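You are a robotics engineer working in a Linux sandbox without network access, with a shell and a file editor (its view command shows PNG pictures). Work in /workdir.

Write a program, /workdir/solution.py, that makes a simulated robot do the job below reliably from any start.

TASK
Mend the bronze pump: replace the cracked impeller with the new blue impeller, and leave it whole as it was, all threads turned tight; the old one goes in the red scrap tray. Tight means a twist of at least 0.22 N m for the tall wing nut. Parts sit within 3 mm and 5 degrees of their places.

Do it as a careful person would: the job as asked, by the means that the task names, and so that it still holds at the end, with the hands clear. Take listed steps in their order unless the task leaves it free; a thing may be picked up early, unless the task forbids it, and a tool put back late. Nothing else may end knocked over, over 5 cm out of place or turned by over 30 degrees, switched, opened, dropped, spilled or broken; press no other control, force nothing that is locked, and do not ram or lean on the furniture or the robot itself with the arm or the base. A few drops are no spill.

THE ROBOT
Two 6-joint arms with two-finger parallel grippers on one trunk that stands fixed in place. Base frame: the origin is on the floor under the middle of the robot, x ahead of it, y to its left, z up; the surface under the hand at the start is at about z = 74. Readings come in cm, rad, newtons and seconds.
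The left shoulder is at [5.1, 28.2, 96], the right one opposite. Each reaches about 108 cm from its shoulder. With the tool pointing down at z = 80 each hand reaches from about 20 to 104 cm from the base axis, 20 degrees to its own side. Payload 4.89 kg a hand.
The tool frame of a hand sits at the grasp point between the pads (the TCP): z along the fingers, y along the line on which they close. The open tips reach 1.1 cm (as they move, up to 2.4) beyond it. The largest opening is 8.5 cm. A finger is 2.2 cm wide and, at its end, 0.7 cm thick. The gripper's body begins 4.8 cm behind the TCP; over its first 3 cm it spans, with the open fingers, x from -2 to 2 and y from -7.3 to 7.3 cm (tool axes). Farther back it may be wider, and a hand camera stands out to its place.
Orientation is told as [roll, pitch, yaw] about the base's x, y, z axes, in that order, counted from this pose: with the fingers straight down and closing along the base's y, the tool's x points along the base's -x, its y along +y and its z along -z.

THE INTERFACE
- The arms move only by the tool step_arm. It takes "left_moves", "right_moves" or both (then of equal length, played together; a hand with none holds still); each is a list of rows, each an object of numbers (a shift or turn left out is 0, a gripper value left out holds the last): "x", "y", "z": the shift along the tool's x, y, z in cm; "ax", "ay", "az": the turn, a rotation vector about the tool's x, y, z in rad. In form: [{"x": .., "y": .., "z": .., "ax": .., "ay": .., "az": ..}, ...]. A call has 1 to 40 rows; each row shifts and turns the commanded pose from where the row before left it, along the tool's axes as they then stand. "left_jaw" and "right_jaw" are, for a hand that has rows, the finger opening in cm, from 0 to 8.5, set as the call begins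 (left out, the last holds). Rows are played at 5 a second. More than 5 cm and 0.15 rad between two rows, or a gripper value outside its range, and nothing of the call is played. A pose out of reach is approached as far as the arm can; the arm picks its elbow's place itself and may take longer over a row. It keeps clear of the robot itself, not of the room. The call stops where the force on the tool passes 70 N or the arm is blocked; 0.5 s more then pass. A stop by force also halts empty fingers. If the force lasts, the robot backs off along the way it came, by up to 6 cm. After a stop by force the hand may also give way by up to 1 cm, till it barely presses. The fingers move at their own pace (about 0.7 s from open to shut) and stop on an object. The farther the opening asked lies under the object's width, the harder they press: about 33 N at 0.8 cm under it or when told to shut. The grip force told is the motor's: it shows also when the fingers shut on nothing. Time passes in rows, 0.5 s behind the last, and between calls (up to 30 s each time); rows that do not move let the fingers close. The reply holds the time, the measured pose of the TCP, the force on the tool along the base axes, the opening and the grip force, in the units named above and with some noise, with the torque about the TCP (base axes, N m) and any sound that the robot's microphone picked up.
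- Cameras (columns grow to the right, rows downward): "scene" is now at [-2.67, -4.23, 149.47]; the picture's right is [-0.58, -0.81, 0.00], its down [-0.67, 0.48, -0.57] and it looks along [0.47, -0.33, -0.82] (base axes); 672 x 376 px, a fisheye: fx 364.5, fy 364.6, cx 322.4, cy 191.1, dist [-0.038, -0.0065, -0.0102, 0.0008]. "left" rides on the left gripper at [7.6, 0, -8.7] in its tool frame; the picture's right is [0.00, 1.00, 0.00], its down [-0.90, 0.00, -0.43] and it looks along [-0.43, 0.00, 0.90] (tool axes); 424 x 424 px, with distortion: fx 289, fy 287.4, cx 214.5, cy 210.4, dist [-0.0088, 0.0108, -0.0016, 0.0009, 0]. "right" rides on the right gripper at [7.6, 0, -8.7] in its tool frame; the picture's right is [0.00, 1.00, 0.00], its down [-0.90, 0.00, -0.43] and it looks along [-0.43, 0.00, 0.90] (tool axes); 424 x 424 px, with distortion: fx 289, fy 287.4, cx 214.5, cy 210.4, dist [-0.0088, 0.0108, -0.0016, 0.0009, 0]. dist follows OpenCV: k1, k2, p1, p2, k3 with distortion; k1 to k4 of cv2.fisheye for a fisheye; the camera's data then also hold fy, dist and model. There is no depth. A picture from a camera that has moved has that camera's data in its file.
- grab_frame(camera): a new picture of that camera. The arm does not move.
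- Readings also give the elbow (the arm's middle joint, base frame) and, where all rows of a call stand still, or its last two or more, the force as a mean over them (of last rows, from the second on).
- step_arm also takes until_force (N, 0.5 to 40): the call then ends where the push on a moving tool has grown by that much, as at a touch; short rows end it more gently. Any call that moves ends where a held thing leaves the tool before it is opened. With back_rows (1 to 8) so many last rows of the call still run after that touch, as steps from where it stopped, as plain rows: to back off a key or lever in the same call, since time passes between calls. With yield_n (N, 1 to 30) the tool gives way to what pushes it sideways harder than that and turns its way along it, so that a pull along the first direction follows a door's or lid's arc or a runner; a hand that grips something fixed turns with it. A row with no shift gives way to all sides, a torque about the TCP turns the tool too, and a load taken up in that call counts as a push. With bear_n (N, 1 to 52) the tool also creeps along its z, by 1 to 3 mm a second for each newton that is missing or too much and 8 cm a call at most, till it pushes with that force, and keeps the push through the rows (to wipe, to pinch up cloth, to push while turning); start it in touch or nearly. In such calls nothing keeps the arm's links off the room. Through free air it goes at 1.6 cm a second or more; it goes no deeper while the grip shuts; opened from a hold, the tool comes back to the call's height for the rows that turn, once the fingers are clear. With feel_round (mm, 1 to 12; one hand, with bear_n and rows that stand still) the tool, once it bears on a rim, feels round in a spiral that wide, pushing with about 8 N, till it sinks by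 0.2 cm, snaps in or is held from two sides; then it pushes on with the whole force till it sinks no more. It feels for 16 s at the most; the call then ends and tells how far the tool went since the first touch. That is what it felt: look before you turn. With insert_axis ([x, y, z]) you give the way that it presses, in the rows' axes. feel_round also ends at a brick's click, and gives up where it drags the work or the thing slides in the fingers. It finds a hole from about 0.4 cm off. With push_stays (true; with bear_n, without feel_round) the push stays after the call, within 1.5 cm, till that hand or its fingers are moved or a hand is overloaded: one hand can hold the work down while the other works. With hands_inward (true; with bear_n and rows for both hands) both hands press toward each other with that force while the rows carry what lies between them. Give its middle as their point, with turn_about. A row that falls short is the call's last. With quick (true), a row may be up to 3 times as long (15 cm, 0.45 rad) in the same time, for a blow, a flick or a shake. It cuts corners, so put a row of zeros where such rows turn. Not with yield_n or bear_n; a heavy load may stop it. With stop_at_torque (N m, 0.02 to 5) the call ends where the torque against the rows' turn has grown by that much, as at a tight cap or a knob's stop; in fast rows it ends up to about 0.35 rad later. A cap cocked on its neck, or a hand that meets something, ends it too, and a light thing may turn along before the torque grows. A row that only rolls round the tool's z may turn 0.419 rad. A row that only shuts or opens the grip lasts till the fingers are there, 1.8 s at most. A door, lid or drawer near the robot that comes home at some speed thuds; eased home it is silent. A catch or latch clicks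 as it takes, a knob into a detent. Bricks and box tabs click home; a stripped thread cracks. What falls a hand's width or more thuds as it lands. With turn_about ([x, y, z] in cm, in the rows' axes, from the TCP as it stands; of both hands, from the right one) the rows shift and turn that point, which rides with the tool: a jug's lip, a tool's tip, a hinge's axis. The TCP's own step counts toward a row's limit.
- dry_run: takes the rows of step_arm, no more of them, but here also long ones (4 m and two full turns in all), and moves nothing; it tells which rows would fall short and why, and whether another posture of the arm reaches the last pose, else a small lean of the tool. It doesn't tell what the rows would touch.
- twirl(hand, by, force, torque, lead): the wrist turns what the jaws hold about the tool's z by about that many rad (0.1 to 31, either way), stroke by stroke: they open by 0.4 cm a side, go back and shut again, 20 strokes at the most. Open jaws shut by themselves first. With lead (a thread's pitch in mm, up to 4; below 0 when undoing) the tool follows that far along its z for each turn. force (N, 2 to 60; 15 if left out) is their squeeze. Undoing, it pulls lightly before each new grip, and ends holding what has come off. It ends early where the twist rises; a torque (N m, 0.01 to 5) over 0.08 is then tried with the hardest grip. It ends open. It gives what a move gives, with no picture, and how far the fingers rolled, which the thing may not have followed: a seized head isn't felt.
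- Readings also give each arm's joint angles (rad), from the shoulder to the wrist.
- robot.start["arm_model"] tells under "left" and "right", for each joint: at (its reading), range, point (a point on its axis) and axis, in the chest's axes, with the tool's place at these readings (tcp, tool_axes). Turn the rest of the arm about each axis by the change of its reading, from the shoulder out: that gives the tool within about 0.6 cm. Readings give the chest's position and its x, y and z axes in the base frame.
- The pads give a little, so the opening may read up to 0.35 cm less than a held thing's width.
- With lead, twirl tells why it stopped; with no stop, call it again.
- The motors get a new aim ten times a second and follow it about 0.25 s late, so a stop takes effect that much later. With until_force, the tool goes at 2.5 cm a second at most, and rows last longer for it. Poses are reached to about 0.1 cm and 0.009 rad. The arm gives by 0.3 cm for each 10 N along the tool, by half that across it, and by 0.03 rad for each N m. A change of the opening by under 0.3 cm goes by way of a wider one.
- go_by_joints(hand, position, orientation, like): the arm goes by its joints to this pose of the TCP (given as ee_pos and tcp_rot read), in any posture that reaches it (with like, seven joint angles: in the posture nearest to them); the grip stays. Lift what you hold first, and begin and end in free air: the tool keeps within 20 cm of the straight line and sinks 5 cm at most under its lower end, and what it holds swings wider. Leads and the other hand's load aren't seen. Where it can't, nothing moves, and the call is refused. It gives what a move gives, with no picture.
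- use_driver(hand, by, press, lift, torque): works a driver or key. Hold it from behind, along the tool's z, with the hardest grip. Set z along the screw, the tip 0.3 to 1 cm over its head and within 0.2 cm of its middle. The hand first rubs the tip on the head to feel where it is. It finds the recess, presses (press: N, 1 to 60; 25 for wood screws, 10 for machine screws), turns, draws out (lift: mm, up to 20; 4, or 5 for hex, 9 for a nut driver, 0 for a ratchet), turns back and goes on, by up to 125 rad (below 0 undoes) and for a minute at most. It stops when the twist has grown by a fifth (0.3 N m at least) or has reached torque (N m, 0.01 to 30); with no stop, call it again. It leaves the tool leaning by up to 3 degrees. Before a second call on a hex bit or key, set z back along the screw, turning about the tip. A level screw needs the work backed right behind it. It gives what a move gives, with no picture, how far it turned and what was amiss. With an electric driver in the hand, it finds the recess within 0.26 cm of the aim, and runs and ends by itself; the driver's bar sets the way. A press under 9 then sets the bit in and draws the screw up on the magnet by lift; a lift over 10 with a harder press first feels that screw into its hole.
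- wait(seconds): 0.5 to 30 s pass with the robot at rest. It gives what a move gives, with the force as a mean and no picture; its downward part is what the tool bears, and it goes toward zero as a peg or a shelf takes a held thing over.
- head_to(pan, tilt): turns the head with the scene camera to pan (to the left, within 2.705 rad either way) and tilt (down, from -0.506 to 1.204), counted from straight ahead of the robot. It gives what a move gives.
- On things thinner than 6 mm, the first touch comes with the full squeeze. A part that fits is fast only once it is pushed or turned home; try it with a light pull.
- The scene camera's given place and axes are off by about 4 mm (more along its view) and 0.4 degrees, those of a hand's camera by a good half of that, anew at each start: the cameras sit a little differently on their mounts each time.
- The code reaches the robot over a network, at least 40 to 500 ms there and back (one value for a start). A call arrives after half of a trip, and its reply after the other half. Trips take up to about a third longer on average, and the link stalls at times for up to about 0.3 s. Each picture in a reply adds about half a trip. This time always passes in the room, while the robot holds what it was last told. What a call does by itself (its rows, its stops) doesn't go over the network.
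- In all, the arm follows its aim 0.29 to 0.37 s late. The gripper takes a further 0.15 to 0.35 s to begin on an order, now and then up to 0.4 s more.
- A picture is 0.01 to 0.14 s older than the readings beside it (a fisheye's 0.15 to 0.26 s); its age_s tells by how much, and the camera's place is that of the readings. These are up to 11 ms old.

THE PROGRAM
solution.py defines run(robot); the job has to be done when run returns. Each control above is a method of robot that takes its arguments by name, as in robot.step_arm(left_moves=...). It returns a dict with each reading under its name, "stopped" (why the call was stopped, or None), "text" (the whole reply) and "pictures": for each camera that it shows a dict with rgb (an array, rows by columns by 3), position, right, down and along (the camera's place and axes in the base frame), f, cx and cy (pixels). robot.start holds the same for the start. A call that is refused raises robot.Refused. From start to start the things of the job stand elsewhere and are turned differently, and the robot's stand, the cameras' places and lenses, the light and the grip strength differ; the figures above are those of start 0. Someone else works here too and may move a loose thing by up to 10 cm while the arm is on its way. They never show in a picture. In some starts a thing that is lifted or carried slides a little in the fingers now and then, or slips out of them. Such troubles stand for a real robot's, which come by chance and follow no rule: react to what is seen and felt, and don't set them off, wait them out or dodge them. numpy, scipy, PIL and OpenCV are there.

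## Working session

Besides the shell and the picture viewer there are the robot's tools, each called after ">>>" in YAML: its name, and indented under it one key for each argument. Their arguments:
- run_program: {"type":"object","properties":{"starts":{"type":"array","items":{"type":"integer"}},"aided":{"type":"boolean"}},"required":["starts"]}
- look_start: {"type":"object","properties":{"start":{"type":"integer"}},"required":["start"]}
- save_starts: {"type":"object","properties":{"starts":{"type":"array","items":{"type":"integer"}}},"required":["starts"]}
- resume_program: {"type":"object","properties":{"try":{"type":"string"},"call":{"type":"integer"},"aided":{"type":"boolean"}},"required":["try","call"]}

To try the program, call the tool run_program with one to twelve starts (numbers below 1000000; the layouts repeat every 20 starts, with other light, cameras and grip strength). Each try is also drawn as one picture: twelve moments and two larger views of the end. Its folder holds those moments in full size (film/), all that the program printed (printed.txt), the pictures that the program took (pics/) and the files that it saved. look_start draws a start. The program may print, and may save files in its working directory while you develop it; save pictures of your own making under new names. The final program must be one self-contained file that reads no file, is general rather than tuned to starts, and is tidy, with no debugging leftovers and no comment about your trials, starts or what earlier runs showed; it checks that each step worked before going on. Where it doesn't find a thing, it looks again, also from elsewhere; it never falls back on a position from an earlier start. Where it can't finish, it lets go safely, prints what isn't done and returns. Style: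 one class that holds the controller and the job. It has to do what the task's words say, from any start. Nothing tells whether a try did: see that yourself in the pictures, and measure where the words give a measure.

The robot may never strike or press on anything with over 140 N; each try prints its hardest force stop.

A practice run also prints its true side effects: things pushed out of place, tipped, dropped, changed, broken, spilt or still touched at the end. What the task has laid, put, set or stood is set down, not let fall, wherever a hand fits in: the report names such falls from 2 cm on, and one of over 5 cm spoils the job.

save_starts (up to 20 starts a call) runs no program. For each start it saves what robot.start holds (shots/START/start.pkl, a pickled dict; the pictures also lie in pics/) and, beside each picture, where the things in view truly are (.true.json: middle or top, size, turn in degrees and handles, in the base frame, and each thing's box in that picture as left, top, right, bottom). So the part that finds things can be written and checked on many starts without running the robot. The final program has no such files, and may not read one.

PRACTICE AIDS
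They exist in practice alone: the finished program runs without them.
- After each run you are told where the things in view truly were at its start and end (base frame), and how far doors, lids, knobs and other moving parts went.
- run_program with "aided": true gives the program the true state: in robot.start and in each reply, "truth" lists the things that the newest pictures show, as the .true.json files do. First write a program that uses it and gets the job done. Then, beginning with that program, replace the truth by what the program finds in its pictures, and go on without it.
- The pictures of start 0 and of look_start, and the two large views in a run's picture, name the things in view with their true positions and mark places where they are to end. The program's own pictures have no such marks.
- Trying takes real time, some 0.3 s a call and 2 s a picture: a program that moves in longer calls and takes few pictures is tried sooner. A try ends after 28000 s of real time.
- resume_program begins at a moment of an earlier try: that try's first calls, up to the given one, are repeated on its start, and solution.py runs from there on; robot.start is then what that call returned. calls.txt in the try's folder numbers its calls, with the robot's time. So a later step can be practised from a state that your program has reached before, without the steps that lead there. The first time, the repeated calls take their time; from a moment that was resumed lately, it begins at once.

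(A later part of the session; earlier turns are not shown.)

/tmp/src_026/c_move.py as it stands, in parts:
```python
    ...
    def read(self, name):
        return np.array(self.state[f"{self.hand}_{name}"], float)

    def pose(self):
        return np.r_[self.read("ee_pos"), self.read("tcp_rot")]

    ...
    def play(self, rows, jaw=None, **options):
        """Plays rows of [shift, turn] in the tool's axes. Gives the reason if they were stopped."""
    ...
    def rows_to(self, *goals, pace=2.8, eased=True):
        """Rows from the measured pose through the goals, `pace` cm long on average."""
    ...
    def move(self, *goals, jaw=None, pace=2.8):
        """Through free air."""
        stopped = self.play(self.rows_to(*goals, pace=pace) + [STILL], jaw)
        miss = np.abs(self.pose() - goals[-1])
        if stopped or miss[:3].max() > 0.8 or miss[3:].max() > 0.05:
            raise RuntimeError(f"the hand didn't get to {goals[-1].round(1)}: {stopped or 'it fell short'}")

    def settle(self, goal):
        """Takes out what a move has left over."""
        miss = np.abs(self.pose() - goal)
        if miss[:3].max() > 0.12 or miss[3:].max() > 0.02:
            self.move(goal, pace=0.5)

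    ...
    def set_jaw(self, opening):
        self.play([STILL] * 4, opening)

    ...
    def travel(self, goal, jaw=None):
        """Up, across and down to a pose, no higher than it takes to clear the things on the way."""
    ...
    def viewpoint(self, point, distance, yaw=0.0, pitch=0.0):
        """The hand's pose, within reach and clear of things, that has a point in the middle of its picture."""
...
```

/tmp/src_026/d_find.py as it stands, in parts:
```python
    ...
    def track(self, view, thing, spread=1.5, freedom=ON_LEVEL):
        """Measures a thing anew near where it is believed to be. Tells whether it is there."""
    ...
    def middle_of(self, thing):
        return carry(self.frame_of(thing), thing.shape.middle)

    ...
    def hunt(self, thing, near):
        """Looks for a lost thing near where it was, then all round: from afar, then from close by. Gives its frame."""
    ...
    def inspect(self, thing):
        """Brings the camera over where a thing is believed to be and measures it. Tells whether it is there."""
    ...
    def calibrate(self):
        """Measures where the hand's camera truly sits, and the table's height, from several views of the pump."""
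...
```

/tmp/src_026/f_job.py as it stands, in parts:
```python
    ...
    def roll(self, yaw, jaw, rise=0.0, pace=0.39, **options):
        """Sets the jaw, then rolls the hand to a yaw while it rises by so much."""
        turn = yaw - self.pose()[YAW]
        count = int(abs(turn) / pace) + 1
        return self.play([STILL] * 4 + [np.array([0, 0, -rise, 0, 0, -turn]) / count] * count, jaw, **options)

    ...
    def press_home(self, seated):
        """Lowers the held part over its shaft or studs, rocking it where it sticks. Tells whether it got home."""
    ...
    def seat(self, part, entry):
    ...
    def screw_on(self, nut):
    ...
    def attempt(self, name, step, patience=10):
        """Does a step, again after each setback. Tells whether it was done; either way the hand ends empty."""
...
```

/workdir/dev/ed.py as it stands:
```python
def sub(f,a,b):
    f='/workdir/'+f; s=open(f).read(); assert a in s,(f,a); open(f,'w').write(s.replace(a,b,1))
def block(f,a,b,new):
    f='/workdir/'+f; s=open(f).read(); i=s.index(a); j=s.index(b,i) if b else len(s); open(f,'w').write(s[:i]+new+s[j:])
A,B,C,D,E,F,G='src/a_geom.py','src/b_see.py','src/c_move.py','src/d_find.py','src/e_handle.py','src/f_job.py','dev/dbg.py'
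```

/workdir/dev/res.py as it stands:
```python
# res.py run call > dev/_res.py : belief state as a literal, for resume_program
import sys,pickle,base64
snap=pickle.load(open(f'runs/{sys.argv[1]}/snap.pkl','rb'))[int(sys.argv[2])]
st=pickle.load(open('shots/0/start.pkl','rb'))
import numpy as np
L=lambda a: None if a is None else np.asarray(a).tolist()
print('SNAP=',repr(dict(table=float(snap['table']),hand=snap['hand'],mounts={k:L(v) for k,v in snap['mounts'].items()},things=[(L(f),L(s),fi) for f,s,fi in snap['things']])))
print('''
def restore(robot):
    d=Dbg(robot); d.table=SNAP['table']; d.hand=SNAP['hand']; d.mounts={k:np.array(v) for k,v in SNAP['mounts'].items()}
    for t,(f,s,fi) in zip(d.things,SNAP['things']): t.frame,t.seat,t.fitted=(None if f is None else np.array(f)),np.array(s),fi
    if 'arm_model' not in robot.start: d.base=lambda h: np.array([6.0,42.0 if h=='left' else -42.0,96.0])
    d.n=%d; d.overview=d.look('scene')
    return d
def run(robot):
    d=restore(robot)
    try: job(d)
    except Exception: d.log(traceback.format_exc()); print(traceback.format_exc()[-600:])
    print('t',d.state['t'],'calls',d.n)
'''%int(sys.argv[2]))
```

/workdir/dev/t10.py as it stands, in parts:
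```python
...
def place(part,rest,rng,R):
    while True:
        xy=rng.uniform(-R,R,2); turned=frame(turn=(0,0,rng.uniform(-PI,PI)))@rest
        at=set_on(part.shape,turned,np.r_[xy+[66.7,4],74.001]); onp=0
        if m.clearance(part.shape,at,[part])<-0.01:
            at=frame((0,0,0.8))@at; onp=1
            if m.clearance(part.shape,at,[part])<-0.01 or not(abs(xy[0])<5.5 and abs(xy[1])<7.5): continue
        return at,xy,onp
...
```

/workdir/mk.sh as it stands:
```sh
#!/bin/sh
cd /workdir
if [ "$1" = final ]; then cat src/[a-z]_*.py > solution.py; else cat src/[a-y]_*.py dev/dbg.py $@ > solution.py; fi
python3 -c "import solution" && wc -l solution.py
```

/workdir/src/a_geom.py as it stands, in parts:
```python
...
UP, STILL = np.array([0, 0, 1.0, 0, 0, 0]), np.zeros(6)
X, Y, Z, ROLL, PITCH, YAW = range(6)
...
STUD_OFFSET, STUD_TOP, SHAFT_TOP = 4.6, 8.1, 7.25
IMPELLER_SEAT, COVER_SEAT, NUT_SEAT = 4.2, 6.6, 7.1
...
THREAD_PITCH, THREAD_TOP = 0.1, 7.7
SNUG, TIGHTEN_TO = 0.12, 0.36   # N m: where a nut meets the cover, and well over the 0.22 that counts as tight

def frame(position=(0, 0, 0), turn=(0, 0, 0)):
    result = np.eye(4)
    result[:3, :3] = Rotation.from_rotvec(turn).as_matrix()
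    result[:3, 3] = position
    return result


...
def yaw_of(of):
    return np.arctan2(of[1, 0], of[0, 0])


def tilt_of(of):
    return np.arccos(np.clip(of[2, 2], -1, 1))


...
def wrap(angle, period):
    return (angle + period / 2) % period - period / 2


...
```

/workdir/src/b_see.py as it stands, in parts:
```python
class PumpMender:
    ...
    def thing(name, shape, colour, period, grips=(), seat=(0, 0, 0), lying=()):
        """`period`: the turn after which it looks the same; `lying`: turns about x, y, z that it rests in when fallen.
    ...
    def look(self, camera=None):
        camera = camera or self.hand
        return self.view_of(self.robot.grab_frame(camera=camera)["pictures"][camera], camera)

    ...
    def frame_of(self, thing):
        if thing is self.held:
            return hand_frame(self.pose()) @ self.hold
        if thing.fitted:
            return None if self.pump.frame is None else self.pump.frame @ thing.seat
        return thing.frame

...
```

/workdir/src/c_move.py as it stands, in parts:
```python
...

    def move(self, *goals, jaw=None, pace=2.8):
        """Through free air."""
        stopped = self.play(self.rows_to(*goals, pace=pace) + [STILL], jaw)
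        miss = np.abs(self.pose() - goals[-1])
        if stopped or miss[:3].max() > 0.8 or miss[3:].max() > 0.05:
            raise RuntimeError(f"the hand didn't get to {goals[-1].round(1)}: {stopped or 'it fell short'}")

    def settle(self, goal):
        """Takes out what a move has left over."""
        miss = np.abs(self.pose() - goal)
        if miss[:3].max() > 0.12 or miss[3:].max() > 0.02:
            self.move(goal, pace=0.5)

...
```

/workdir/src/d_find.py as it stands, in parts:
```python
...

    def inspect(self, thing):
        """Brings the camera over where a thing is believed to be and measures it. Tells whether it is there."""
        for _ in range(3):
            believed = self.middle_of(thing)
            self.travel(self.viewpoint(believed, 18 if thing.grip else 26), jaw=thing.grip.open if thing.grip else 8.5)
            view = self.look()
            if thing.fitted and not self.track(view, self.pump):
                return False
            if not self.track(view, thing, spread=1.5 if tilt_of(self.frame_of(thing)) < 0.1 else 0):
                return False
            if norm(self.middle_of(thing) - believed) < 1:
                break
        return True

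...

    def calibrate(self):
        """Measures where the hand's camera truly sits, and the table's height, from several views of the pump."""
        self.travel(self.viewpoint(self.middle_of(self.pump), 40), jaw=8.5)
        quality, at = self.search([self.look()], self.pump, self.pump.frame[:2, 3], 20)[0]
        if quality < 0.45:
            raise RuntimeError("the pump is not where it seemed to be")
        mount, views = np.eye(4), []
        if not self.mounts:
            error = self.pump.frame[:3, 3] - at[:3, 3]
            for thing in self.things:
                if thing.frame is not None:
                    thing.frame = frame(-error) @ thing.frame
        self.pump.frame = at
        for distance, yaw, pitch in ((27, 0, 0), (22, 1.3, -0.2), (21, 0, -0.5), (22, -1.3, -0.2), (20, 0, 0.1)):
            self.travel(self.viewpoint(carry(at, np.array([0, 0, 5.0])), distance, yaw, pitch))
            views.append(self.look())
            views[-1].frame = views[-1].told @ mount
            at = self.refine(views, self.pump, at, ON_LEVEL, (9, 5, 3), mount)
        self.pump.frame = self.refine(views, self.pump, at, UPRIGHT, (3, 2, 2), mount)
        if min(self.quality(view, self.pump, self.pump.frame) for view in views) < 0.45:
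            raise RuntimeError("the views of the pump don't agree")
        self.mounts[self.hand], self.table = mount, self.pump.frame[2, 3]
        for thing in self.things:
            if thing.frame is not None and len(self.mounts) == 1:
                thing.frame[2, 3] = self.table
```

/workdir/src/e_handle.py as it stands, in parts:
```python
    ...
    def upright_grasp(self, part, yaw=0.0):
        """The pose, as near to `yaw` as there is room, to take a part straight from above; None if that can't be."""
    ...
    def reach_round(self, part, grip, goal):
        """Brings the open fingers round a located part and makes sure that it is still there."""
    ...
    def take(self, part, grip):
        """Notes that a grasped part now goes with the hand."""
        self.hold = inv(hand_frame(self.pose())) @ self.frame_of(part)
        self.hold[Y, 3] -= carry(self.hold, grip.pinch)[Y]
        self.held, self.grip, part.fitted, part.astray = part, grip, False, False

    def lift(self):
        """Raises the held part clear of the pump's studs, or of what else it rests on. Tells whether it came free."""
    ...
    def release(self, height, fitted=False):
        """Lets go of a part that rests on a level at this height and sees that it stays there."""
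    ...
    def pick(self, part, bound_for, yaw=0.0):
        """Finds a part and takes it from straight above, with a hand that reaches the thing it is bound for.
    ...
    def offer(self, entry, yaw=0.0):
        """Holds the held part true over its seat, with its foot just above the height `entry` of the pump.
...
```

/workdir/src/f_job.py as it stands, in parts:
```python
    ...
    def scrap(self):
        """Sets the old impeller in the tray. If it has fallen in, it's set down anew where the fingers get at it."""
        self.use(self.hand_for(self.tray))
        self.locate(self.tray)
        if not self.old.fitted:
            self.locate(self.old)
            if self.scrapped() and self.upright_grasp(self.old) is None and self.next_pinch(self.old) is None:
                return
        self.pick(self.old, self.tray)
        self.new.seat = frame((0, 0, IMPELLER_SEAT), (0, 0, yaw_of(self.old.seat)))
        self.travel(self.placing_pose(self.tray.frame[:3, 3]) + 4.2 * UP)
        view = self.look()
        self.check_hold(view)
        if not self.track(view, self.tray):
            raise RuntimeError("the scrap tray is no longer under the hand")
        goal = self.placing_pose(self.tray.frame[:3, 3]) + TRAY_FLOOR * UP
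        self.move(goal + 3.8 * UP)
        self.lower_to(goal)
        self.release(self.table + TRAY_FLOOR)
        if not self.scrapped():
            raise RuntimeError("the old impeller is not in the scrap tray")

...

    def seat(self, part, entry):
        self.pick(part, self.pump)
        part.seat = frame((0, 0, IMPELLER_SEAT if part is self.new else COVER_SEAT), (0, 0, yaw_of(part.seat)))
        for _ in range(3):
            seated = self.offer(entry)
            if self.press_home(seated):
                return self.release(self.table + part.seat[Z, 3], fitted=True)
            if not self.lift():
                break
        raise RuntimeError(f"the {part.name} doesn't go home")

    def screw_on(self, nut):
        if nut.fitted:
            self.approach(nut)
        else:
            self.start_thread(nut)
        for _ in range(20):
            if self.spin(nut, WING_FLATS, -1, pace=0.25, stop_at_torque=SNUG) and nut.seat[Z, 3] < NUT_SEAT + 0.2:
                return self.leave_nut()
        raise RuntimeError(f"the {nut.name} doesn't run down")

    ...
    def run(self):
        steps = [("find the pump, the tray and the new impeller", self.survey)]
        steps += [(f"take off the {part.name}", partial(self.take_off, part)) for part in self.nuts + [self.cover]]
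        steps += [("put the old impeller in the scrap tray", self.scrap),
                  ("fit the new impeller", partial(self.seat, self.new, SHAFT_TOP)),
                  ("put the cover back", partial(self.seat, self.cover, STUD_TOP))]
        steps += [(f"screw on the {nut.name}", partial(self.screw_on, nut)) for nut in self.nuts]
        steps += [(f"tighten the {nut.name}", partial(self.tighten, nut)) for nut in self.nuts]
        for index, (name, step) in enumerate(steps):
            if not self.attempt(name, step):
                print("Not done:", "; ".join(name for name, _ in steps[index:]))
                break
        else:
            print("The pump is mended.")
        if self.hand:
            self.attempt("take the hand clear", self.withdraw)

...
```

View /workdir/pics/m1.png

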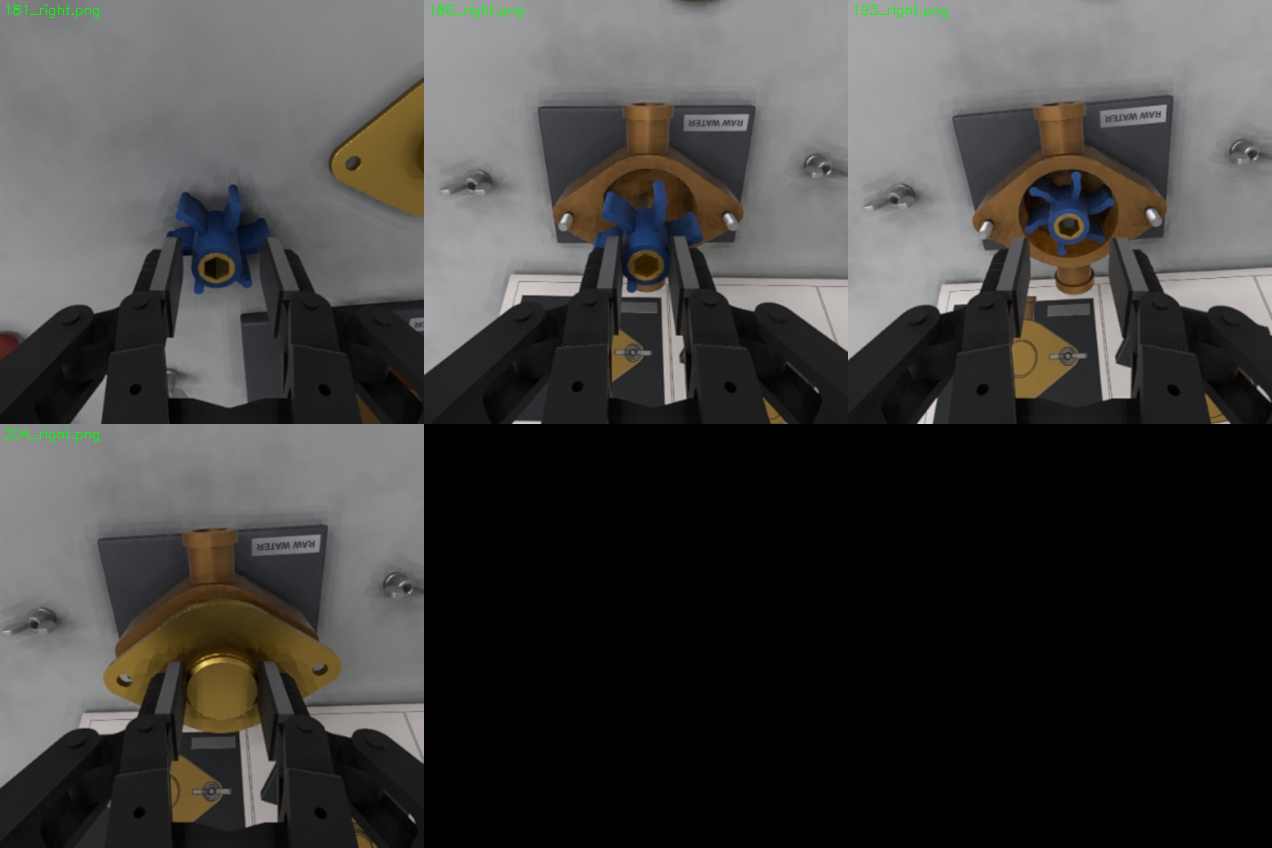

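View /workdir/runs/026_start107/film.png

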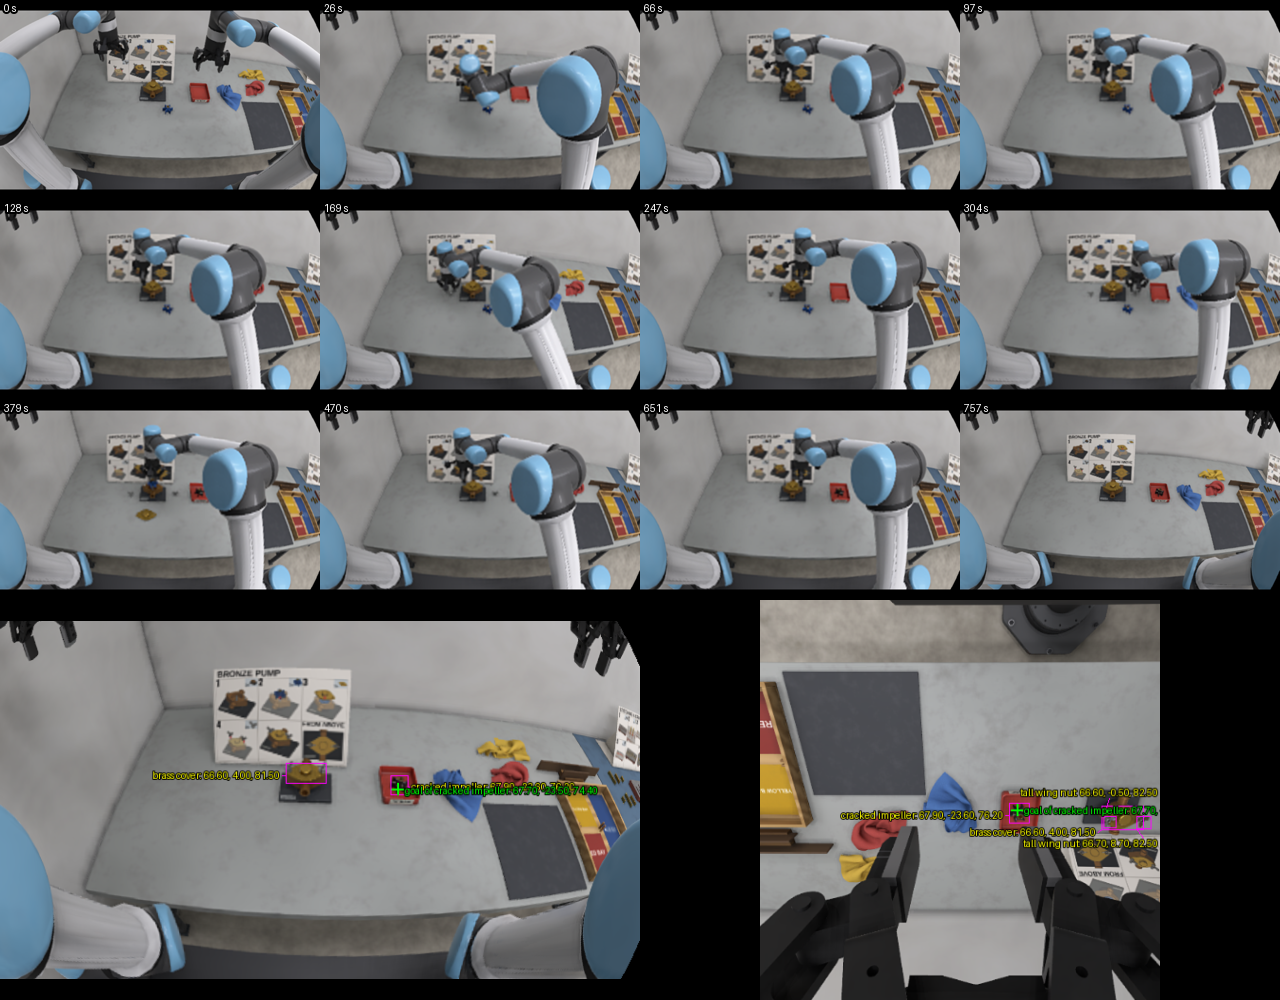

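```bash
cd /workdir && python3 - <<'EOF'
exec(open('dev/ed.py').read())
block(C,'    def move(','    def settle(','''    def move(self, *goals, jaw=None, pace=2.8):
        """Through free air. A little that is left over is made up by a second move."""
        for way in (goals, goals[-1:]):
            stopped = self.play(self.rows_to(*way, pace=pace) + [STILL], jaw)
            miss = np.abs(self.pose() - goals[-1])
            if stopped or miss[:3].max() > 2:
                break
            if miss[:3].max() < 0.8 and miss[3:].max() < 0.05:
                return
        raise RuntimeError(f"the hand didn't get to {goals[-1].round(1)}: {stopped or 'it fell short'}")

''')
block(D,'    def inspect(','    def calibrate(','''    def inspect(self, thing, yaw=0.0):
        """Brings the camera over where a thing is believed to be and measures it. Tells whether it is there."""
        distance, jaw = (18, thing.grip.open) if thing.grip else (26, 8.5)
        for _ in range(3):
            believed = self.middle_of(thing)
            self.travel(self.viewpoint(believed, distance, yaw), jaw=jaw)
            view = self.look()
            if thing.fitted and not self.track(view, self.pump):
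                return False
            if not self.track(view, thing, spread=1.5 if tilt_of(self.frame_of(thing)) < 0.1 else 0):
                return False
            if norm(self.middle_of(thing) - believed) < 1:
                break
        return True

    def locate(self, thing):
        """Finds a thing: where it was, or else by looking round for it."""
        if not thing.astray and self.inspect(thing):
            return
        was_fitted = thing.fitted
        if was_fitted:
            self.locate(self.pump)
            if any(self.inspect(thing, yaw) for yaw in (0.7, -0.7)):
                return
        last, found = self.frame_of(thing), None
        thing.frame, thing.fitted = None, False
        try:
            found = self.hunt(thing, last[:3, 3])
        finally:
            thing.frame = last if found is None else found
            thing.fitted, thing.astray = found is None and was_fitted, found is None and not was_fitted
        if found is None:
            raise LookupError(f"the {thing.name} is not found")
        if was_fitted:
            raise RuntimeError(f"the {thing.name} is not in its place on the pump")

''')
sub(F,'''        self.new.seat = frame((0, 0, IMPELLER_SEAT), (0, 0, yaw_of(self.old.seat)))
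''','')
block(F,'    def seat(','    def screw_on(','''    def insert(self, part, place, entry):
        """Puts a part at its place on the pump, over the shaft or studs that reach up to the height `entry`."""
        part.seat = place
        self.pick(part, self.pump)
        for _ in range(3):
            if self.press_home(self.offer(entry)):
                return self.release(self.table + place[Z, 3], fitted=True)
            if not self.lift():
                break
        raise RuntimeError(f"the {part.name} doesn't go home")

    def fit(self, part, place, entry):
        """Inserts a part, then turns it within its play till it is seen to sit true."""
        if part.fitted:
            self.locate(part)
        else:
            self.insert(part, place, entry)
        for _ in range(4):
            twist = wrap(yaw_of(place) - yaw_of(part.seat), part.period)
            if abs(twist) < TRUE_WITHIN:
                return
            self.reach_round(part, part.grip, self.upright_grasp(part))
            self.set_jaw(part.grip.shut)
            self.take(part, part.grip)
            self.roll(self.pose()[YAW] + twist, None, pace=0.03, stop_at_torque=0.3)
            self.release(self.table + place[Z, 3], fitted=True)
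        raise RuntimeError(f"the {part.name} doesn't sit true")

    def fit_impeller(self):
        self.fit(self.new, frame((0, 0, IMPELLER_SEAT), (0, 0, yaw_of(self.old.seat))), SHAFT_TOP)

    def fit_cover(self):
        self.fit(self.cover, frame((0, 0, COVER_SEAT)), STUD_TOP)

''')
sub(F,'''                  ("fit the new impeller", partial(self.seat, self.new, SHAFT_TOP)),
                  ("put the cover back", partial(self.seat, self.cover, STUD_TOP))]''','''                  ("fit the new impeller", self.fit_impeller), ("put the cover back", self.fit_cover)]''')
sub(A,'SNUG, TIGHTEN_TO','TRUE_WITHIN = 0.04      # how far a fitted part may be turned from its place: under half of the 5 degrees allowed\nSNUG, TIGHTEN_TO')
EOF
python3 dev/res.py 026_start107 158 > dev/_res.py; cat > dev/x4.py <<'EOF'
def job(d):
    d.attempt('imp',d.fit_impeller,patience=2)
    d.fit(d.new, frame((0, 0, IMPELLER_SEAT), (0, 0, -0.1)), SHAFT_TOP)
    d.attempt('imp',d.fit_impeller,patience=2)
    d.attempt('cov',d.fit_cover,patience=2)
EOF
./mk.sh dev/_res.py dev/x4.py
```

```text
1559 solution.py
```

>>> resume_program:
  try: "026_start107"
  call: 158
  aided: true

```text
start 107: the program ran to its end; ended at 460 s after 47 calls; force stops 0; side effects: none; picture: runs/027_start107/film.png
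truly, at the start (base frame, cm): blue impeller middle [55.0, -4.4, 75.8], turned 84.0 degrees; brass cover middle [66.7, 4.0, 81.5], turned -90.0 degrees; tall wing nut middle [66.7, 8.6, 82.5], turned -90.0 degrees; tall wing nut middle [66.7, -0.6, 82.5], turned -90.0 degrees; red scrap tray top [67.7, -23.5, 74.4], turned -90.0 degrees; red scrap tray middle [67.7, -23.5, 75.6], turned -90.0 degrees; bronze pump body middle [66.7, 4.0, 78.0], turned -90.0 degrees; leaflet middle [85.8, 12.5, 87.3], turned -91.0 degrees; blue towel middle [67.7, -42.8, 75.5], its own corners [[69.5, -36.0, 74.2], [72.7, -43.8, 74.1], [66.1, -51.6, 74.1], [55.4, -45.2, 74.1]], 27% lying open
truly, at the end (base frame, cm): blue impeller middle [66.7, 4.1, 80.0], turned 92.0 degrees; brass cover middle [66.7, 4.1, 81.5], turned -90.0 degrees; tall wing nut middle [65.5, 17.0, 75.4], turned -90.0 degrees; tall wing nut middle [66.7, -9.0, 75.4], turned -90.0 degrees; cracked impeller middle [67.9, -23.6, 76.2], turned -90.0 degrees; red scrap tray top [67.7, -23.5, 74.4], turned -90.0 degrees; bronze pump body middle [66.7, 4.0, 78.0], turned -90.0 degrees; leaflet middle [85.8, 12.5, 87.3], turned -91.0 degrees; red scrap tray middle [67.7, -23.5, 75.6], turned -90.0 degrees
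t 459.4 calls 205
```

```bash
cd /workdir && grep -v "> locate\|> inspect\|< inspect" runs/027_start107/log.txt | sed -e 's/, /,/g' -e 's/  */ /g' -e 's/wing nut/nut/' | cut -c1-150 | head -70
```

```text
 159 391.6 ===== imp
 160 393.6 play 4 3.6 [66.43,4.23,87.56,-0.004,-0.004,-0.005] F [-0.9,-0.4,-0.2] Mz 0.0 w 3.65 g 0.0 
 161 393.6 q pump 0.85 [66.66,4.104,74.075] pic 161 err [-0.04,0.1,0.13] yaw 0.0 tilt 0.0/0 true [66.7,4.0,78.0] -90.0
 161 393.6 q new impeller 0.76 [66.682,4.113,78.275] pic 161 err [-0.02,0.11,0.08] yaw -1.3 tilt 0.0/0 true [66.7,4.0,80.0] 97.0
 161 393.6 > reach_round new impeller 
 162 395.3 play 3 3.6 [66.68,4.13,86.17,-0.004,0.005,0.003] F [-0.7,-0.4,0.1] Mz 0.0 w 3.65 g 0.0 
 163 397.8 play 9 None {'until_force': 4} [66.6,4.01,83.26,0.005,-0.002,0.004] F [0.2,-1.0,-0.7] Mz -0.02 w 3.65 g 0.1 
 164 397.8 q new impeller 0.73 [66.698,4.096,78.275] pic 164 err [-0.0,0.1,0.08] yaw -1.4 tilt 0.0/0 true [66.7,4.0,80.0] 97.0
 165 400.0 play 4 0.5 [66.6,4.01,83.27,0.005,-0.002,0.004] F [0.3,0.4,0.6] Mz 0.02 w 2.15 g 33.2 
 166 402.3 play 8 None {'stop_at_torque': 0.3} [66.61,4.09,83.27,0.003,-0.002,-0.112] F [-0.3,-1.1,2.7] Mz 0.02 w 2.15 g 32.1 
 166 402.3 > release 
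 167 404.2 play 4 3.6 [66.59,4.05,83.16,0.003,-0.002,-0.113] F [-0.9,-1.0,1.1] Mz 0.0 w 3.66 g 0.0 
 168 405.5 play 3 None [66.67,4.0,87.17,0.003,-0.002,-0.113] F [-0.3,-0.3,-0.3] Mz 0.0 w 3.66 g 0.0 
 169 405.5 q new impeller 0.75 [66.694,4.111,78.275] pic 169 err [-0.01,0.01,0.08] yaw -1.1 tilt 0.0/0 true [66.7,4.1,80.0] 90.0
 170 407.3 play 4 3.6 [66.45,4.12,87.56,0.004,-0.002,0.002] F [-0.5,0.2,-0.4] Mz -0.01 w 3.66 g 0.0 
 171 407.3 q pump 0.85 [66.658,4.091,74.075] pic 171 err [-0.04,0.09,0.13] yaw 0.0 tilt 0.0/0 true [66.7,4.0,78.0] -90.0
 171 407.3 q new impeller 0.75 [66.692,4.13,78.275] pic 171 err [-0.01,0.03,0.08] yaw -1.2 tilt 0.0/0 true [66.7,4.1,80.0] 90.0
 171 407.3 > reach_round new impeller 
 172 408.9 play 3 3.6 [66.71,4.15,86.22,0.004,-0.002,0.002] F [0.4,0.2,-0.2] Mz 0.01 w 3.66 g 0.0 
 173 411.4 play 9 None {'until_force': 4} [66.65,4.2,83.24,-0.007,0.007,0.002] F [-0.7,0.6,-0.4] Mz 0.03 w 3.66 g 0.0 
 174 411.4 q new impeller 0.72 [66.741,4.146,78.275] pic 174 err [0.04,0.05,0.08] yaw -0.9 tilt 0.0/0 true [66.7,4.1,80.0] 90.0
 175 413.8 play 4 0.5 [66.66,4.09,83.26,-0.009,0.007,-0.009] F [0.1,-3.2,0.1] Mz -0.01 w 2.19 g 32.7 
 176 415.9 play 7 None {'stop_at_torque': 0.3} [66.66,4.09,83.26,-0.01,0.007,-0.08] F [-1.0,-4.0,1.4] Mz 0.04 w 2.19 g 32.3 
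 176 415.9 > release 
 177 418.2 play 4 3.6 [66.65,4.08,83.26,-0.011,0.007,-0.082] F [-0.7,0.4,0.4] Mz 0.0 w 3.54 g 0.1 
 178 419.5 play 3 None [66.74,4.1,87.08,-0.011,0.007,-0.082] F [-0.2,0.5,0.3] Mz 0.01 w 3.54 g 0.1 
 179 419.5 q new impeller 0.73 [66.692,4.107,78.275] pic 179 err [-0.01,0.11,0.08] yaw -1.4 tilt 0.0/0 true [66.7,4.0,80.0] 86.0
 179 419.5 ===== imp
 180 421.3 play 4 3.6 [66.51,4.08,87.6,0.007,-0.007,-0.004] F [-0.2,0.5,0.6] Mz 0.01 w 3.54 g 0.0 
 181 421.3 q pump 0.85 [66.659,4.1,74.075] pic 181 err [-0.04,0.1,0.13] yaw -0.0 tilt 0.0/0 true [66.7,4.0,78.0] -90.0
 181 421.3 q new impeller 0.7 [66.689,4.12,78.275] pic 181 err [-0.01,0.12,0.08] yaw -1.3 tilt 0.0/0 true [66.7,4.0,80.0] 86.0
 181 421.3 > reach_round new impeller 
 182 423.1 play 3 3.6 [66.59,4.25,86.16,-0.002,0.002,0.005] F [0.9,0.6,0.4] Mz -0.02 w 3.54 g 0.1 
 183 425.6 play 9 None {'until_force': 4} [66.69,4.06,83.32,-0.003,0.002,-0.004] F [0.3,-0.3,-0.2] Mz 0.01 w 3.54 g 0.0 
 184 425.6 q new impeller 0.69 [66.709,4.133,78.275] pic 184 err [0.01,0.13,0.08] yaw -1.2 tilt 0.0/0 true [66.7,4.0,80.0] 86.0
 185 426.9 play 2 None [66.66,4.05,83.23,-0.003,0.004,-0.004] F [0.0,-0.5,0.8] Mz -0.04 w 3.54 g 0.1 
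 186 428.8 play 4 0.5 [66.68,4.06,83.24,0.004,0.003,0.005] F [0.3,-2.8,1.3] Mz -0.01 w 2.23 g 32.7 
 187 430.9 play 7 None {'stop_at_torque': 0.3} [66.67,4.06,83.24,0.005,0.004,0.075] F [-1.1,0.0,3.1] Mz -0.02 w 2.23 g 33.2 
 187 430.9 > release 
 188 432.8 play 4 3.6 [66.69,4.07,83.14,0.005,0.004,0.075] F [-0.3,-0.5,0.5] Mz 0.04 w 3.56 g 0.0 
 189 434.1 play 3 None [66.77,3.97,87.25,0.005,0.004,0.075] F [0.2,0.2,-0.3] Mz 0.01 w 3.56 g 0.0 
 190 434.1 q new impeller 0.71 [66.682,4.13,78.275] pic 190 err [-0.02,0.03,0.08] yaw -1.5 tilt 0.0/0 true [66.7,4.1,80.0] 92.0
 190 434.1 ===== cov
 190 434.1 > pick cover pump
 191 436.9 play 9 4.6 [51.17,7.19,82.24,-0.002,-0.005,0.004] F [0.2,-0.2,0.7] Mz 0.0 w 4.57 g 0.1 
 192 436.9 q cover 0.91 [51.54,7.104,74.075] pic 192 err [-0.06,0.1,0.08] yaw -0.5 tilt 0.0/0 true [51.6,7.0,74.9] -86.0
 192 436.9 > reach_round cover 
 193 438.5 play 3 4.6 [51.7,7.11,80.2,-0.002,0.005,-0.005] F [-0.8,0.1,-0.5] Mz 0.04 w 4.57 g 0.1 
 194 441.0 play 9 None {'until_force': 4} [51.49,7.03,77.11,-0.002,-0.003,0.005] F [0.2,-0.3,0.1] Mz 0.01 w 4.57 g 0.1 
 195 441.0 q cover 0.86 [51.598,7.102,74.075] pic 195 err [-0.0,0.1,0.08] yaw -0.5 tilt 0.0/0 true [51.6,7.0,74.9] -86.0
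 196 443.1 play 4 1.8 [51.49,7.04,77.11,-0.002,-0.003,0.005] F [-0.5,-1.1,-0.9] Mz 0.06 w 3.27 g 32.8 
 196 443.1 > lift
 197 444.4 play 3 None [51.53,7.1,77.85,-0.002,-0.003,0.005] F [0.0,0.3,-1.3] Mz 0.0 w 3.27 g 32.8 
 197 444.4 < lift True
 197 444.4 > offer 
 198 447.2 play 10 None [66.32,4.07,86.06,-0.002,-0.003,-0.056] F [0.2,0.5,-3.2] Mz 0.02 w 3.27 g 32.9 
 199 447.2 hold before cover err [0.03,-0.04,0.03] yaw 0.0 tilt 0.0/0 true [66.4,4.1,83.9] -90.0
 199 447.2 q cover 0.78 [66.436,4.13,83.042] pic 199 err [0.04,0.03,0.04] yaw -0.1 tilt 0.3/0 true [66.4,4.1,83.9] -90.0
 199 447.2 q cover 0.79 [66.442,4.129,83.025] pic 199 err [0.04,0.03,0.03] yaw 0.0 tilt 0.0/0 true [66.4,4.1,83.9] -90.0
 199 447.2 hold after False err [0.04,0.03,0.03] yaw 0.0 tilt 0.0/0 true [66.4,4.1,83.9] -90.0
 199 447.2 q pump 0.86 [66.678,4.099,74.075] pic 199 err [-0.02,0.1,0.13] yaw -0.0 tilt 0.0/0 true [66.7,4.0,78.0] -90.0
 200 448.6 play 2 None [66.62,4.01,86.04,-0.002,-0.003,-0.056] F [0.6,-0.1,-3.3] Mz 0.0 w 3.27 g 32.8 
 201 452.1 play 15 None {'until_force': 5} [66.57,4.08,83.71,-0.002,-0.003,-0.056] F [0.4,-0.1,-2.5] Mz 0.01 w 3.27 g 32.3 stopped in row 14 (right ha
 202 455.4 play 13 None {'bear_n': 12} [66.6,4.06,83.5,0.004,-0.007,-0.05] F [-0.4,-0.8,8.4] Mz 0.12 w 3.27 g 32.5 
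 202 455.4 > release 
 203 458.1 play 4 4.6 [66.58,4.05,83.5,0.003,-0.005,-0.051] F [-0.4,-0.2,0.1] Mz -0.01 w 4.69 g 0.1 
 204 459.4 play 3 None [66.46,3.96,87.02,0.003,-0.005,-0.059] F [0.2,0.9,0.2] Mz 0.01 w 4.69 g 0.0 
 205 459.4 q cover 0.83 [66.649,4.122,80.675] pic 205 err [-0.05,0.02,0.08] yaw 0.6 tilt 0.0/0 true [66.7,4.1,81.5] -90.0
```

```bash
cd /workdir && ./mk.sh dev/x3.py && cp -r src /tmp/src_028
```

```text
1561 solution.py
```

>>> run_program:
  starts: [17,2,11,13,15,18,19,0]
  aided: true

```text
start 17: the program ran to its end; ended at 1517 s after 527 calls; force stops 0; side effects: none; picture: runs/028_start17/film.png
truly, at the start (base frame, cm): blue impeller middle [62.3, 9.6, 75.8], turned 56.0 degrees; brass cover middle [76.7, 14.0, 81.5], turned -90.0 degrees; tall wing nut middle [76.7, 18.6, 82.5], turned -90.0 degrees; tall wing nut middle [76.7, 9.4, 82.5], turned -90.0 degrees; red scrap tray top [75.6, -10.0, 74.4], turned -89.0 degrees; red scrap tray middle [75.6, -10.0, 75.6], turned -89.0 degrees; blue towel middle [77.7, -32.8, 75.5], its own corners [[79.5, -26.0, 74.2], [82.7, -33.8, 74.1], [76.1, -41.6, 74.1], [65.4, -35.2, 74.1]], 27% lying open; bronze pump body middle [76.7, 14.0, 78.0], turned -90.0 degrees
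truly, at the end (base frame, cm): brass cover middle [76.6, 14.0, 81.5], turned -91.0 degrees; tall wing nut middle [76.6, 18.6, 82.5], turned -26.0 degrees; tall wing nut middle [76.6, 9.4, 82.5], turned 149.0 degrees; cracked impeller middle [75.5, -10.0, 76.2], turned -90.0 degrees; red scrap tray top [75.6, -10.0, 74.4], turned -89.0 degrees
While trying to take off the first wing nut: the first wing nut was let fall for practice
While trying to take off the first wing nut: the first wing nut slipped out of the fingers
While trying to take off the second wing nut: the second wing nut was let fall for practice
While trying to take off the cover: the cover was let fall for practice
While trying to put the cover back: the cover was let fall for practice
While trying to screw on the first wing nut: the first wing nut is no longer between the fingers
While trying to screw on the first wing nut: the first wing nut was let fall for practice
The first wing nut holds a twist of 0.37 N m.
The second wing nut holds a twist of 0.47 N m.
The pump is mended.
t 1517.0 calls 527 cpu 208

start 2: the program ran to its end; ended at 1617 s after 546 calls; force stops 0; side effects: ip worn was dropped, not set down; picture: runs/028_start2/film.png
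truly, at the start (base frame, cm): blue impeller middle [77.5, 11.1, 75.8], turned 87.0 degrees; brass cover middle [66.7, 14.0, 81.5], turned -90.0 degrees; tall wing nut middle [66.7, 18.6, 82.5], turned -90.0 degrees; tall wing nut middle [66.7, 9.4, 82.5], turned -90.0 degrees; red scrap tray top [67.7, -13.5, 74.4], turned -90.0 degrees; bronze pump body middle [66.7, 14.0, 78.0], turned -90.0 degrees; red scrap tray middle [67.7, -13.5, 75.6], turned -90.0 degrees; blue towel middle [67.7, -32.8, 75.5], its own corners [[69.5, -26.0, 74.2], [72.7, -33.8, 74.1], [66.1, -41.6, 74.1], [55.4, -35.2, 74.1]], 27% lying open
truly, at the end (base frame, cm): brass cover middle [66.7, 13.9, 81.5], turned -90.0 degrees; tall wing nut middle [66.7, 18.6, 82.5], turned 151.0 degrees; tall wing nut middle [66.7, 9.4, 82.5], turned 136.0 degrees; cracked impeller middle [65.2, -16.0, 76.4], turned 84.0 degrees; red scrap tray top [67.7, -13.6, 74.4], turned -90.0 degrees
While trying to take off the first wing nut: the first wing nut was let fall for practice
While trying to take off the second wing nut: the second wing nut was let fall for practice
While trying to take off the second wing nut: the fingers missed the second wing nut
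While trying to take off the cover: the cover was let fall for practice
While trying to put the old impeller in the scrap tray: the old impeller was let fall for practice
While trying to put the cover back: the cover was let fall for practice
While trying to screw on the first wing nut: the first wing nut was let fall for practice
While trying to screw on the second wing nut: the second wing nut was let fall for practice
The first wing nut holds a twist of 0.37 N m.
The second wing nut holds a twist of 0.38 N m.
The pump is mended.
t 1617.2 calls 546 cpu 382

start 11: the program ran to its end; ended at 1279 s after 517 calls; force stops 0; side effects: none; picture: runs/028_start11/film.png
truly, at the start (base frame, cm): blue impeller middle [70.6, 5.4, 75.8], turned -66.0 degrees; brass cover middle [66.7, 19.0, 81.5], turned -90.0 degrees; tall wing nut middle [66.7, 23.6, 82.5], turned -90.0 degrees; tall wing nut middle [66.7, 14.4, 82.5], turned -90.0 degrees; red scrap tray top [55.8, -1.2, 74.4], turned -110.0 degrees; blue towel middle [67.7, -27.8, 75.5], its own corners [[69.5, -21.0, 74.2], [72.7, -28.8, 74.1], [66.1, -36.6, 74.1], [55.4, -30.2, 74.1]], 27% lying open; red scrap tray middle [55.8, -1.2, 75.6], turned -110.0 degrees; bronze pump body middle [66.7, 19.0, 78.0], turned -90.0 degrees
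truly, at the end (base frame, cm): brass cover middle [66.7, 19.0, 81.5], turned -90.0 degrees; tall wing nut middle [66.7, 23.6, 82.5], turned -31.0 degrees; tall wing nut middle [66.7, 14.4, 82.5], turned 151.0 degrees; cracked impeller middle [55.6, -1.2, 76.2], turned -89.0 degrees; red scrap tray top [55.8, -1.2, 74.4], turned -110.0 degrees
While trying to take off the first wing nut: the first wing nut was let fall for practice
While trying to take off the cover: the cover was let fall for practice
While trying to fit the new impeller: the new impeller was let fall for practice
While trying to screw on the second wing nut: the second wing nut was let fall for practice
The first wing nut holds a twist of 0.38 N m.
The second wing nut holds a twist of 0.39 N m.
The pump is mended.
t 1278.8 calls 517 cpu 151

start 13: the program ran to its end; ended at 1111 s after 411 calls; force stops 0; side effects: none; picture: runs/028_start13/film.png
truly, at the start (base frame, cm): blue impeller middle [55.2, -12.8, 75.8], turned 80.0 degrees; brass cover middle [66.7, -1.0, 81.5], turned -90.0 degrees; tall wing nut middle [66.7, 3.6, 82.5], turned -90.0 degrees; tall wing nut middle [66.7, -5.6, 82.5], turned -90.0 degrees; red scrap tray top [67.7, -28.5, 74.4], turned -90.0 degrees; red scrap tray middle [67.7, -28.5, 75.6], turned -90.0 degrees; blue towel middle [67.7, -47.8, 75.5], its own corners [[69.5, -41.0, 74.2], [72.7, -48.8, 74.1], [66.1, -56.6, 74.1], [55.4, -50.2, 74.1]], 27% lying open; bronze pump body middle [66.7, -1.0, 78.0], turned -90.0 degrees; leaflet middle [88.6, -1.7, 87.3], turned -84.0 degrees
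truly, at the end (base frame, cm): blue impeller middle [66.8, -1.1, 80.0], turned 90.0 degrees; brass cover middle [66.7, -1.1, 81.5], turned -89.0 degrees; tall wing nut middle [66.7, 3.5, 82.5], turned -32.0 degrees; tall wing nut middle [66.7, -5.7, 82.5], turned -40.0 degrees; cracked impeller middle [68.0, -28.5, 76.2], turned -90.0 degrees; red scrap tray top [67.7, -28.5, 74.4], turned -90.0 degrees
While trying to take off the second wing nut: the second wing nut was let fall for practice
While trying to take off the cover: the cover was let fall for practice
While trying to put the old impeller in the scrap tray: the old impeller was let fall for practice
While trying to fit the new impeller: the new impeller was let fall for practice
While trying to screw on the second wing nut: the second wing nut was let fall for practice
The first wing nut holds a twist of 0.42 N m.
The second wing nut holds a twist of 0.37 N m.
The pump is mended.
t 1111.4 calls 411 cpu 126

start 15: the program ran to its end; ended at 1446 s after 492 calls; force stops 0; side effects: none; picture: runs/028_start15/film.png
truly, at the start (base frame, cm): blue impeller middle [63.2, -15.2, 75.8], turned 91.0 degrees; brass cover middle [61.7, -1.0, 81.5], turned -90.0 degrees; tall wing nut middle [61.7, 3.6, 82.5], turned -90.0 degrees; tall wing nut middle [61.7, -5.6, 82.5], turned -90.0 degrees; red scrap tray top [62.7, -28.5, 74.4], turned -90.0 degrees; bronze pump body middle [61.7, -1.0, 78.0], turned -90.0 degrees; red scrap tray middle [62.7, -28.5, 75.6], turned -90.0 degrees; blue towel middle [62.7, -47.8, 75.5], its own corners [[64.5, -41.0, 74.2], [67.7, -48.8, 74.1], [61.1, -56.6, 74.1], [50.4, -50.2, 74.1]], 27% lying open; leaflet middle [82.8, -7.7, 87.3],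 turned -94.0 degrees
truly, at the end (base frame, cm): brass cover middle [61.6, -1.1, 81.5], turned -91.0 degrees; tall wing nut middle [61.7, 3.5, 82.5], turned 148.0 degrees; tall wing nut middle [61.6, -5.7, 82.5], turned -30.0 degrees; cracked impeller middle [62.4, -28.7, 76.2], turned 135.0 degrees; red scrap tray top [62.5, -28.7, 74.4], turned -88.0 degrees
While trying to take off the first wing nut: the first wing nut was let fall for practice
While trying to put the old impeller in the scrap tray: the old impeller was let fall for practice
While trying to fit the new impeller: the new impeller was let fall for practice
While trying to put the cover back: the cover was let fall for practice
While trying to screw on the second wing nut: the second wing nut was let fall for practice
The first wing nut holds a twist of 0.37 N m.
The second wing nut holds a twist of 0.44 N m.
The pump is mended.
t 1445.4 calls 492 cpu 216

start 18: the program ran to its end; ended at 1920 s after 644 calls; force stops 0; side effects: none; picture: runs/028_start18/film.png
truly, at the start (base frame, cm): blue impeller middle [79.3, -13.6, 75.8], turned 1.0 degrees; brass cover middle [71.7, 4.0, 81.5], turned -90.0 degrees; tall wing nut middle [71.7, 8.6, 82.5], turned -90.0 degrees; tall wing nut middle [71.7, -0.6, 82.5], turned -90.0 degrees; red scrap tray top [64.0, -14.3, 74.4], turned -20.0 degrees; red scrap tray middle [64.0, -14.3, 75.6], turned -20.0 degrees; blue towel middle [72.7, -42.8, 75.5], its own corners [[74.5, -36.0, 74.2], [77.7, -43.8, 74.1], [71.1, -51.6, 74.1], [60.4, -45.2, 74.1]], 27% lying open; bronze pump body middle [71.7, 4.0, 78.0], turned -90.0 degrees; leaflet middle [90.8, 16.8, 87.3], turned -95.0 degrees
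truly, at the end (base frame, cm): brass cover middle [71.7, 3.9, 81.5], turned -90.0 degrees; tall wing nut middle [71.8, 8.5, 82.5], turned 155.0 degrees; tall wing nut middle [71.7, -0.7, 82.5], turned -32.0 degrees; cracked impeller middle [64.1, -14.4, 76.2], turned 134.0 degrees; red scrap tray top [64.1, -14.3, 74.4], turned -20.0 degrees
While trying to take off the first wing nut: the first wing nut was let fall for practice
While trying to take off the cover: the cover was let fall for practice
While trying to put the old impeller in the scrap tray: the old impeller slipped out of the fingers
While trying to put the old impeller in the scrap tray: the old impeller slipped out of the fingers
While trying to put the old impeller in the scrap tray: the old impeller slipped out of the fingers
While trying to fit the new impeller: the new impeller was let fall for practice
While trying to put the cover back: the cover was let fall for practice
While trying to screw on the first wing nut: the first wing nut was let fall for practice
While trying to screw on the second wing nut: the second wing nut was let fall for practice
The first wing nut holds a twist of 0.37 N m.
The second wing nut holds a twist of 0.41 N m.
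The pump is mended.
t 1920.1 calls 644 cpu 495

start 19: the program ran to its end; ended at 1787 s after 633 calls; force stops 0; side effects: none; picture: runs/028_start19/film.png
truly, at the start (base frame, cm): blue impeller middle [53.3, -4.3, 75.8], turned -53.0 degrees; brass cover middle [66.7, 9.0, 81.5], turned -90.0 degrees; tall wing nut middle [66.7, 13.6, 82.5], turned -90.0 degrees; tall wing nut middle [66.7, 4.4, 82.5], turned -90.0 degrees; red scrap tray top [67.7, -18.5, 74.4], turned -90.0 degrees; red scrap tray middle [67.7, -18.5, 75.6], turned -90.0 degrees; blue towel middle [67.7, -37.8, 75.5], its own corners [[69.5, -31.0, 74.2], [72.7, -38.8, 74.1], [66.1, -46.6, 74.1], [55.4, -40.2, 74.1]], 27% lying open; bronze pump body middle [66.7, 9.0, 78.0], turned -90.0 degrees; leaflet middle [91.7, 11.4, 87.3], turned -80.0 degrees
truly, at the end (base frame, cm): brass cover middle [66.8, 9.1, 81.5], turned -90.0 degrees; tall wing nut middle [66.8, 13.7, 82.5], turned 145.0 degrees; tall wing nut middle [66.7, 4.5, 82.5], turned 149.0 degrees; cracked impeller middle [67.6, -18.6, 76.2], turned -105.0 degrees; red scrap tray top [67.7, -18.5, 74.4], turned -90.0 degrees
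While trying to take off the first wing nut: the first wing nut was let fall for practice
While trying to take off the second wing nut: the second wing nut was let fall for practice
While trying to take off the cover: the cover was let fall for practice
While trying to put the old impeller in the scrap tray: the old impeller was let fall for practice
While trying to put the cover back: the cover was let fall for practice
While trying to screw on the first wing nut: the first wing nut was let fall for practice
While trying to screw on the second wing nut: the second wing nut was let fall for practice
The first wing nut holds a twist of 0.40 N m.
The second wing nut holds a twist of 0.48 N m.
The pump is mended.
t 1786.4 calls 633 cpu 233

start 0: the program ran to its end; ended at 1535 s after 489 calls; force stops 0; side effects: none; picture: runs/028_start0/film.png
truly, at the start (base frame, cm): blue impeller middle [57.2, -11.4, 75.8], turned 144.0 degrees; brass cover middle [61.7, 4.0, 81.5], turned -90.0 degrees; tall wing nut middle [61.7, 8.6, 82.5], turned -90.0 degrees; tall wing nut middle [61.7, -0.6, 82.5], turned -90.0 degrees; red scrap tray top [62.7, -23.5, 74.4], turned -90.0 degrees; blue towel middle [62.7, -42.8, 75.5], its own corners [[64.5, -36.0, 74.2], [67.7, -43.8, 74.1], [61.1, -51.6, 74.1], [50.4, -45.2, 74.1]], 27% lying open; leaflet middle [83.6, 9.0, 87.3], turned -92.0 degrees; bronze pump body middle [61.7, 4.0, 78.0], turned -90.0 degrees; red scrap tray middle [62.7, -23.5, 75.6], turned -90.0 degrees; red wiper middle [69.0, -65.8, 75.5], its own corners [[63.2, -56.5, 74.1], [63.8, -65.7, 74.1], [75.8, -70.0, 74.1], [70.8, -59.1, 74.3]], 27% lying open
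truly, at the end (base frame, cm): brass cover middle [61.7, 4.1, 81.5], turned -89.0 degrees; tall wing nut middle [61.7, 8.7, 82.5], turned -32.0 degrees; tall wing nut middle [61.7, -0.5, 82.5], turned -29.0 degrees; cracked impeller middle [62.8, -23.6, 76.2], turned -90.0 degrees; red scrap tray top [62.7, -23.5, 74.4], turned -90.0 degrees
While trying to take off the first wing nut: the first wing nut was let fall for practice
While trying to take off the second wing nut: the second wing nut was let fall for practice
While trying to take off the second wing nut: the second wing nut didn't come to rest where it should
While trying to set it down: the second wing nut didn't come to rest where it should
While trying to take off the cover: the cover was let fall for practice
While trying to fit the new impeller: the new impeller was let fall for practice
While trying to put the cover back: the cover slipped out of the fingers
While trying to put the cover back: the cover was let fall for practice
While trying to screw on the first wing nut: the first wing nut was let fall for practice
While trying to screw on the second wing nut: the second wing nut was let fall for practice
The first wing nut holds a twist of 0.38 N m.
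The second wing nut holds a twist of 0.42 N m.
The pump is mended.
t 1534.4 calls 489 cpu 224
```

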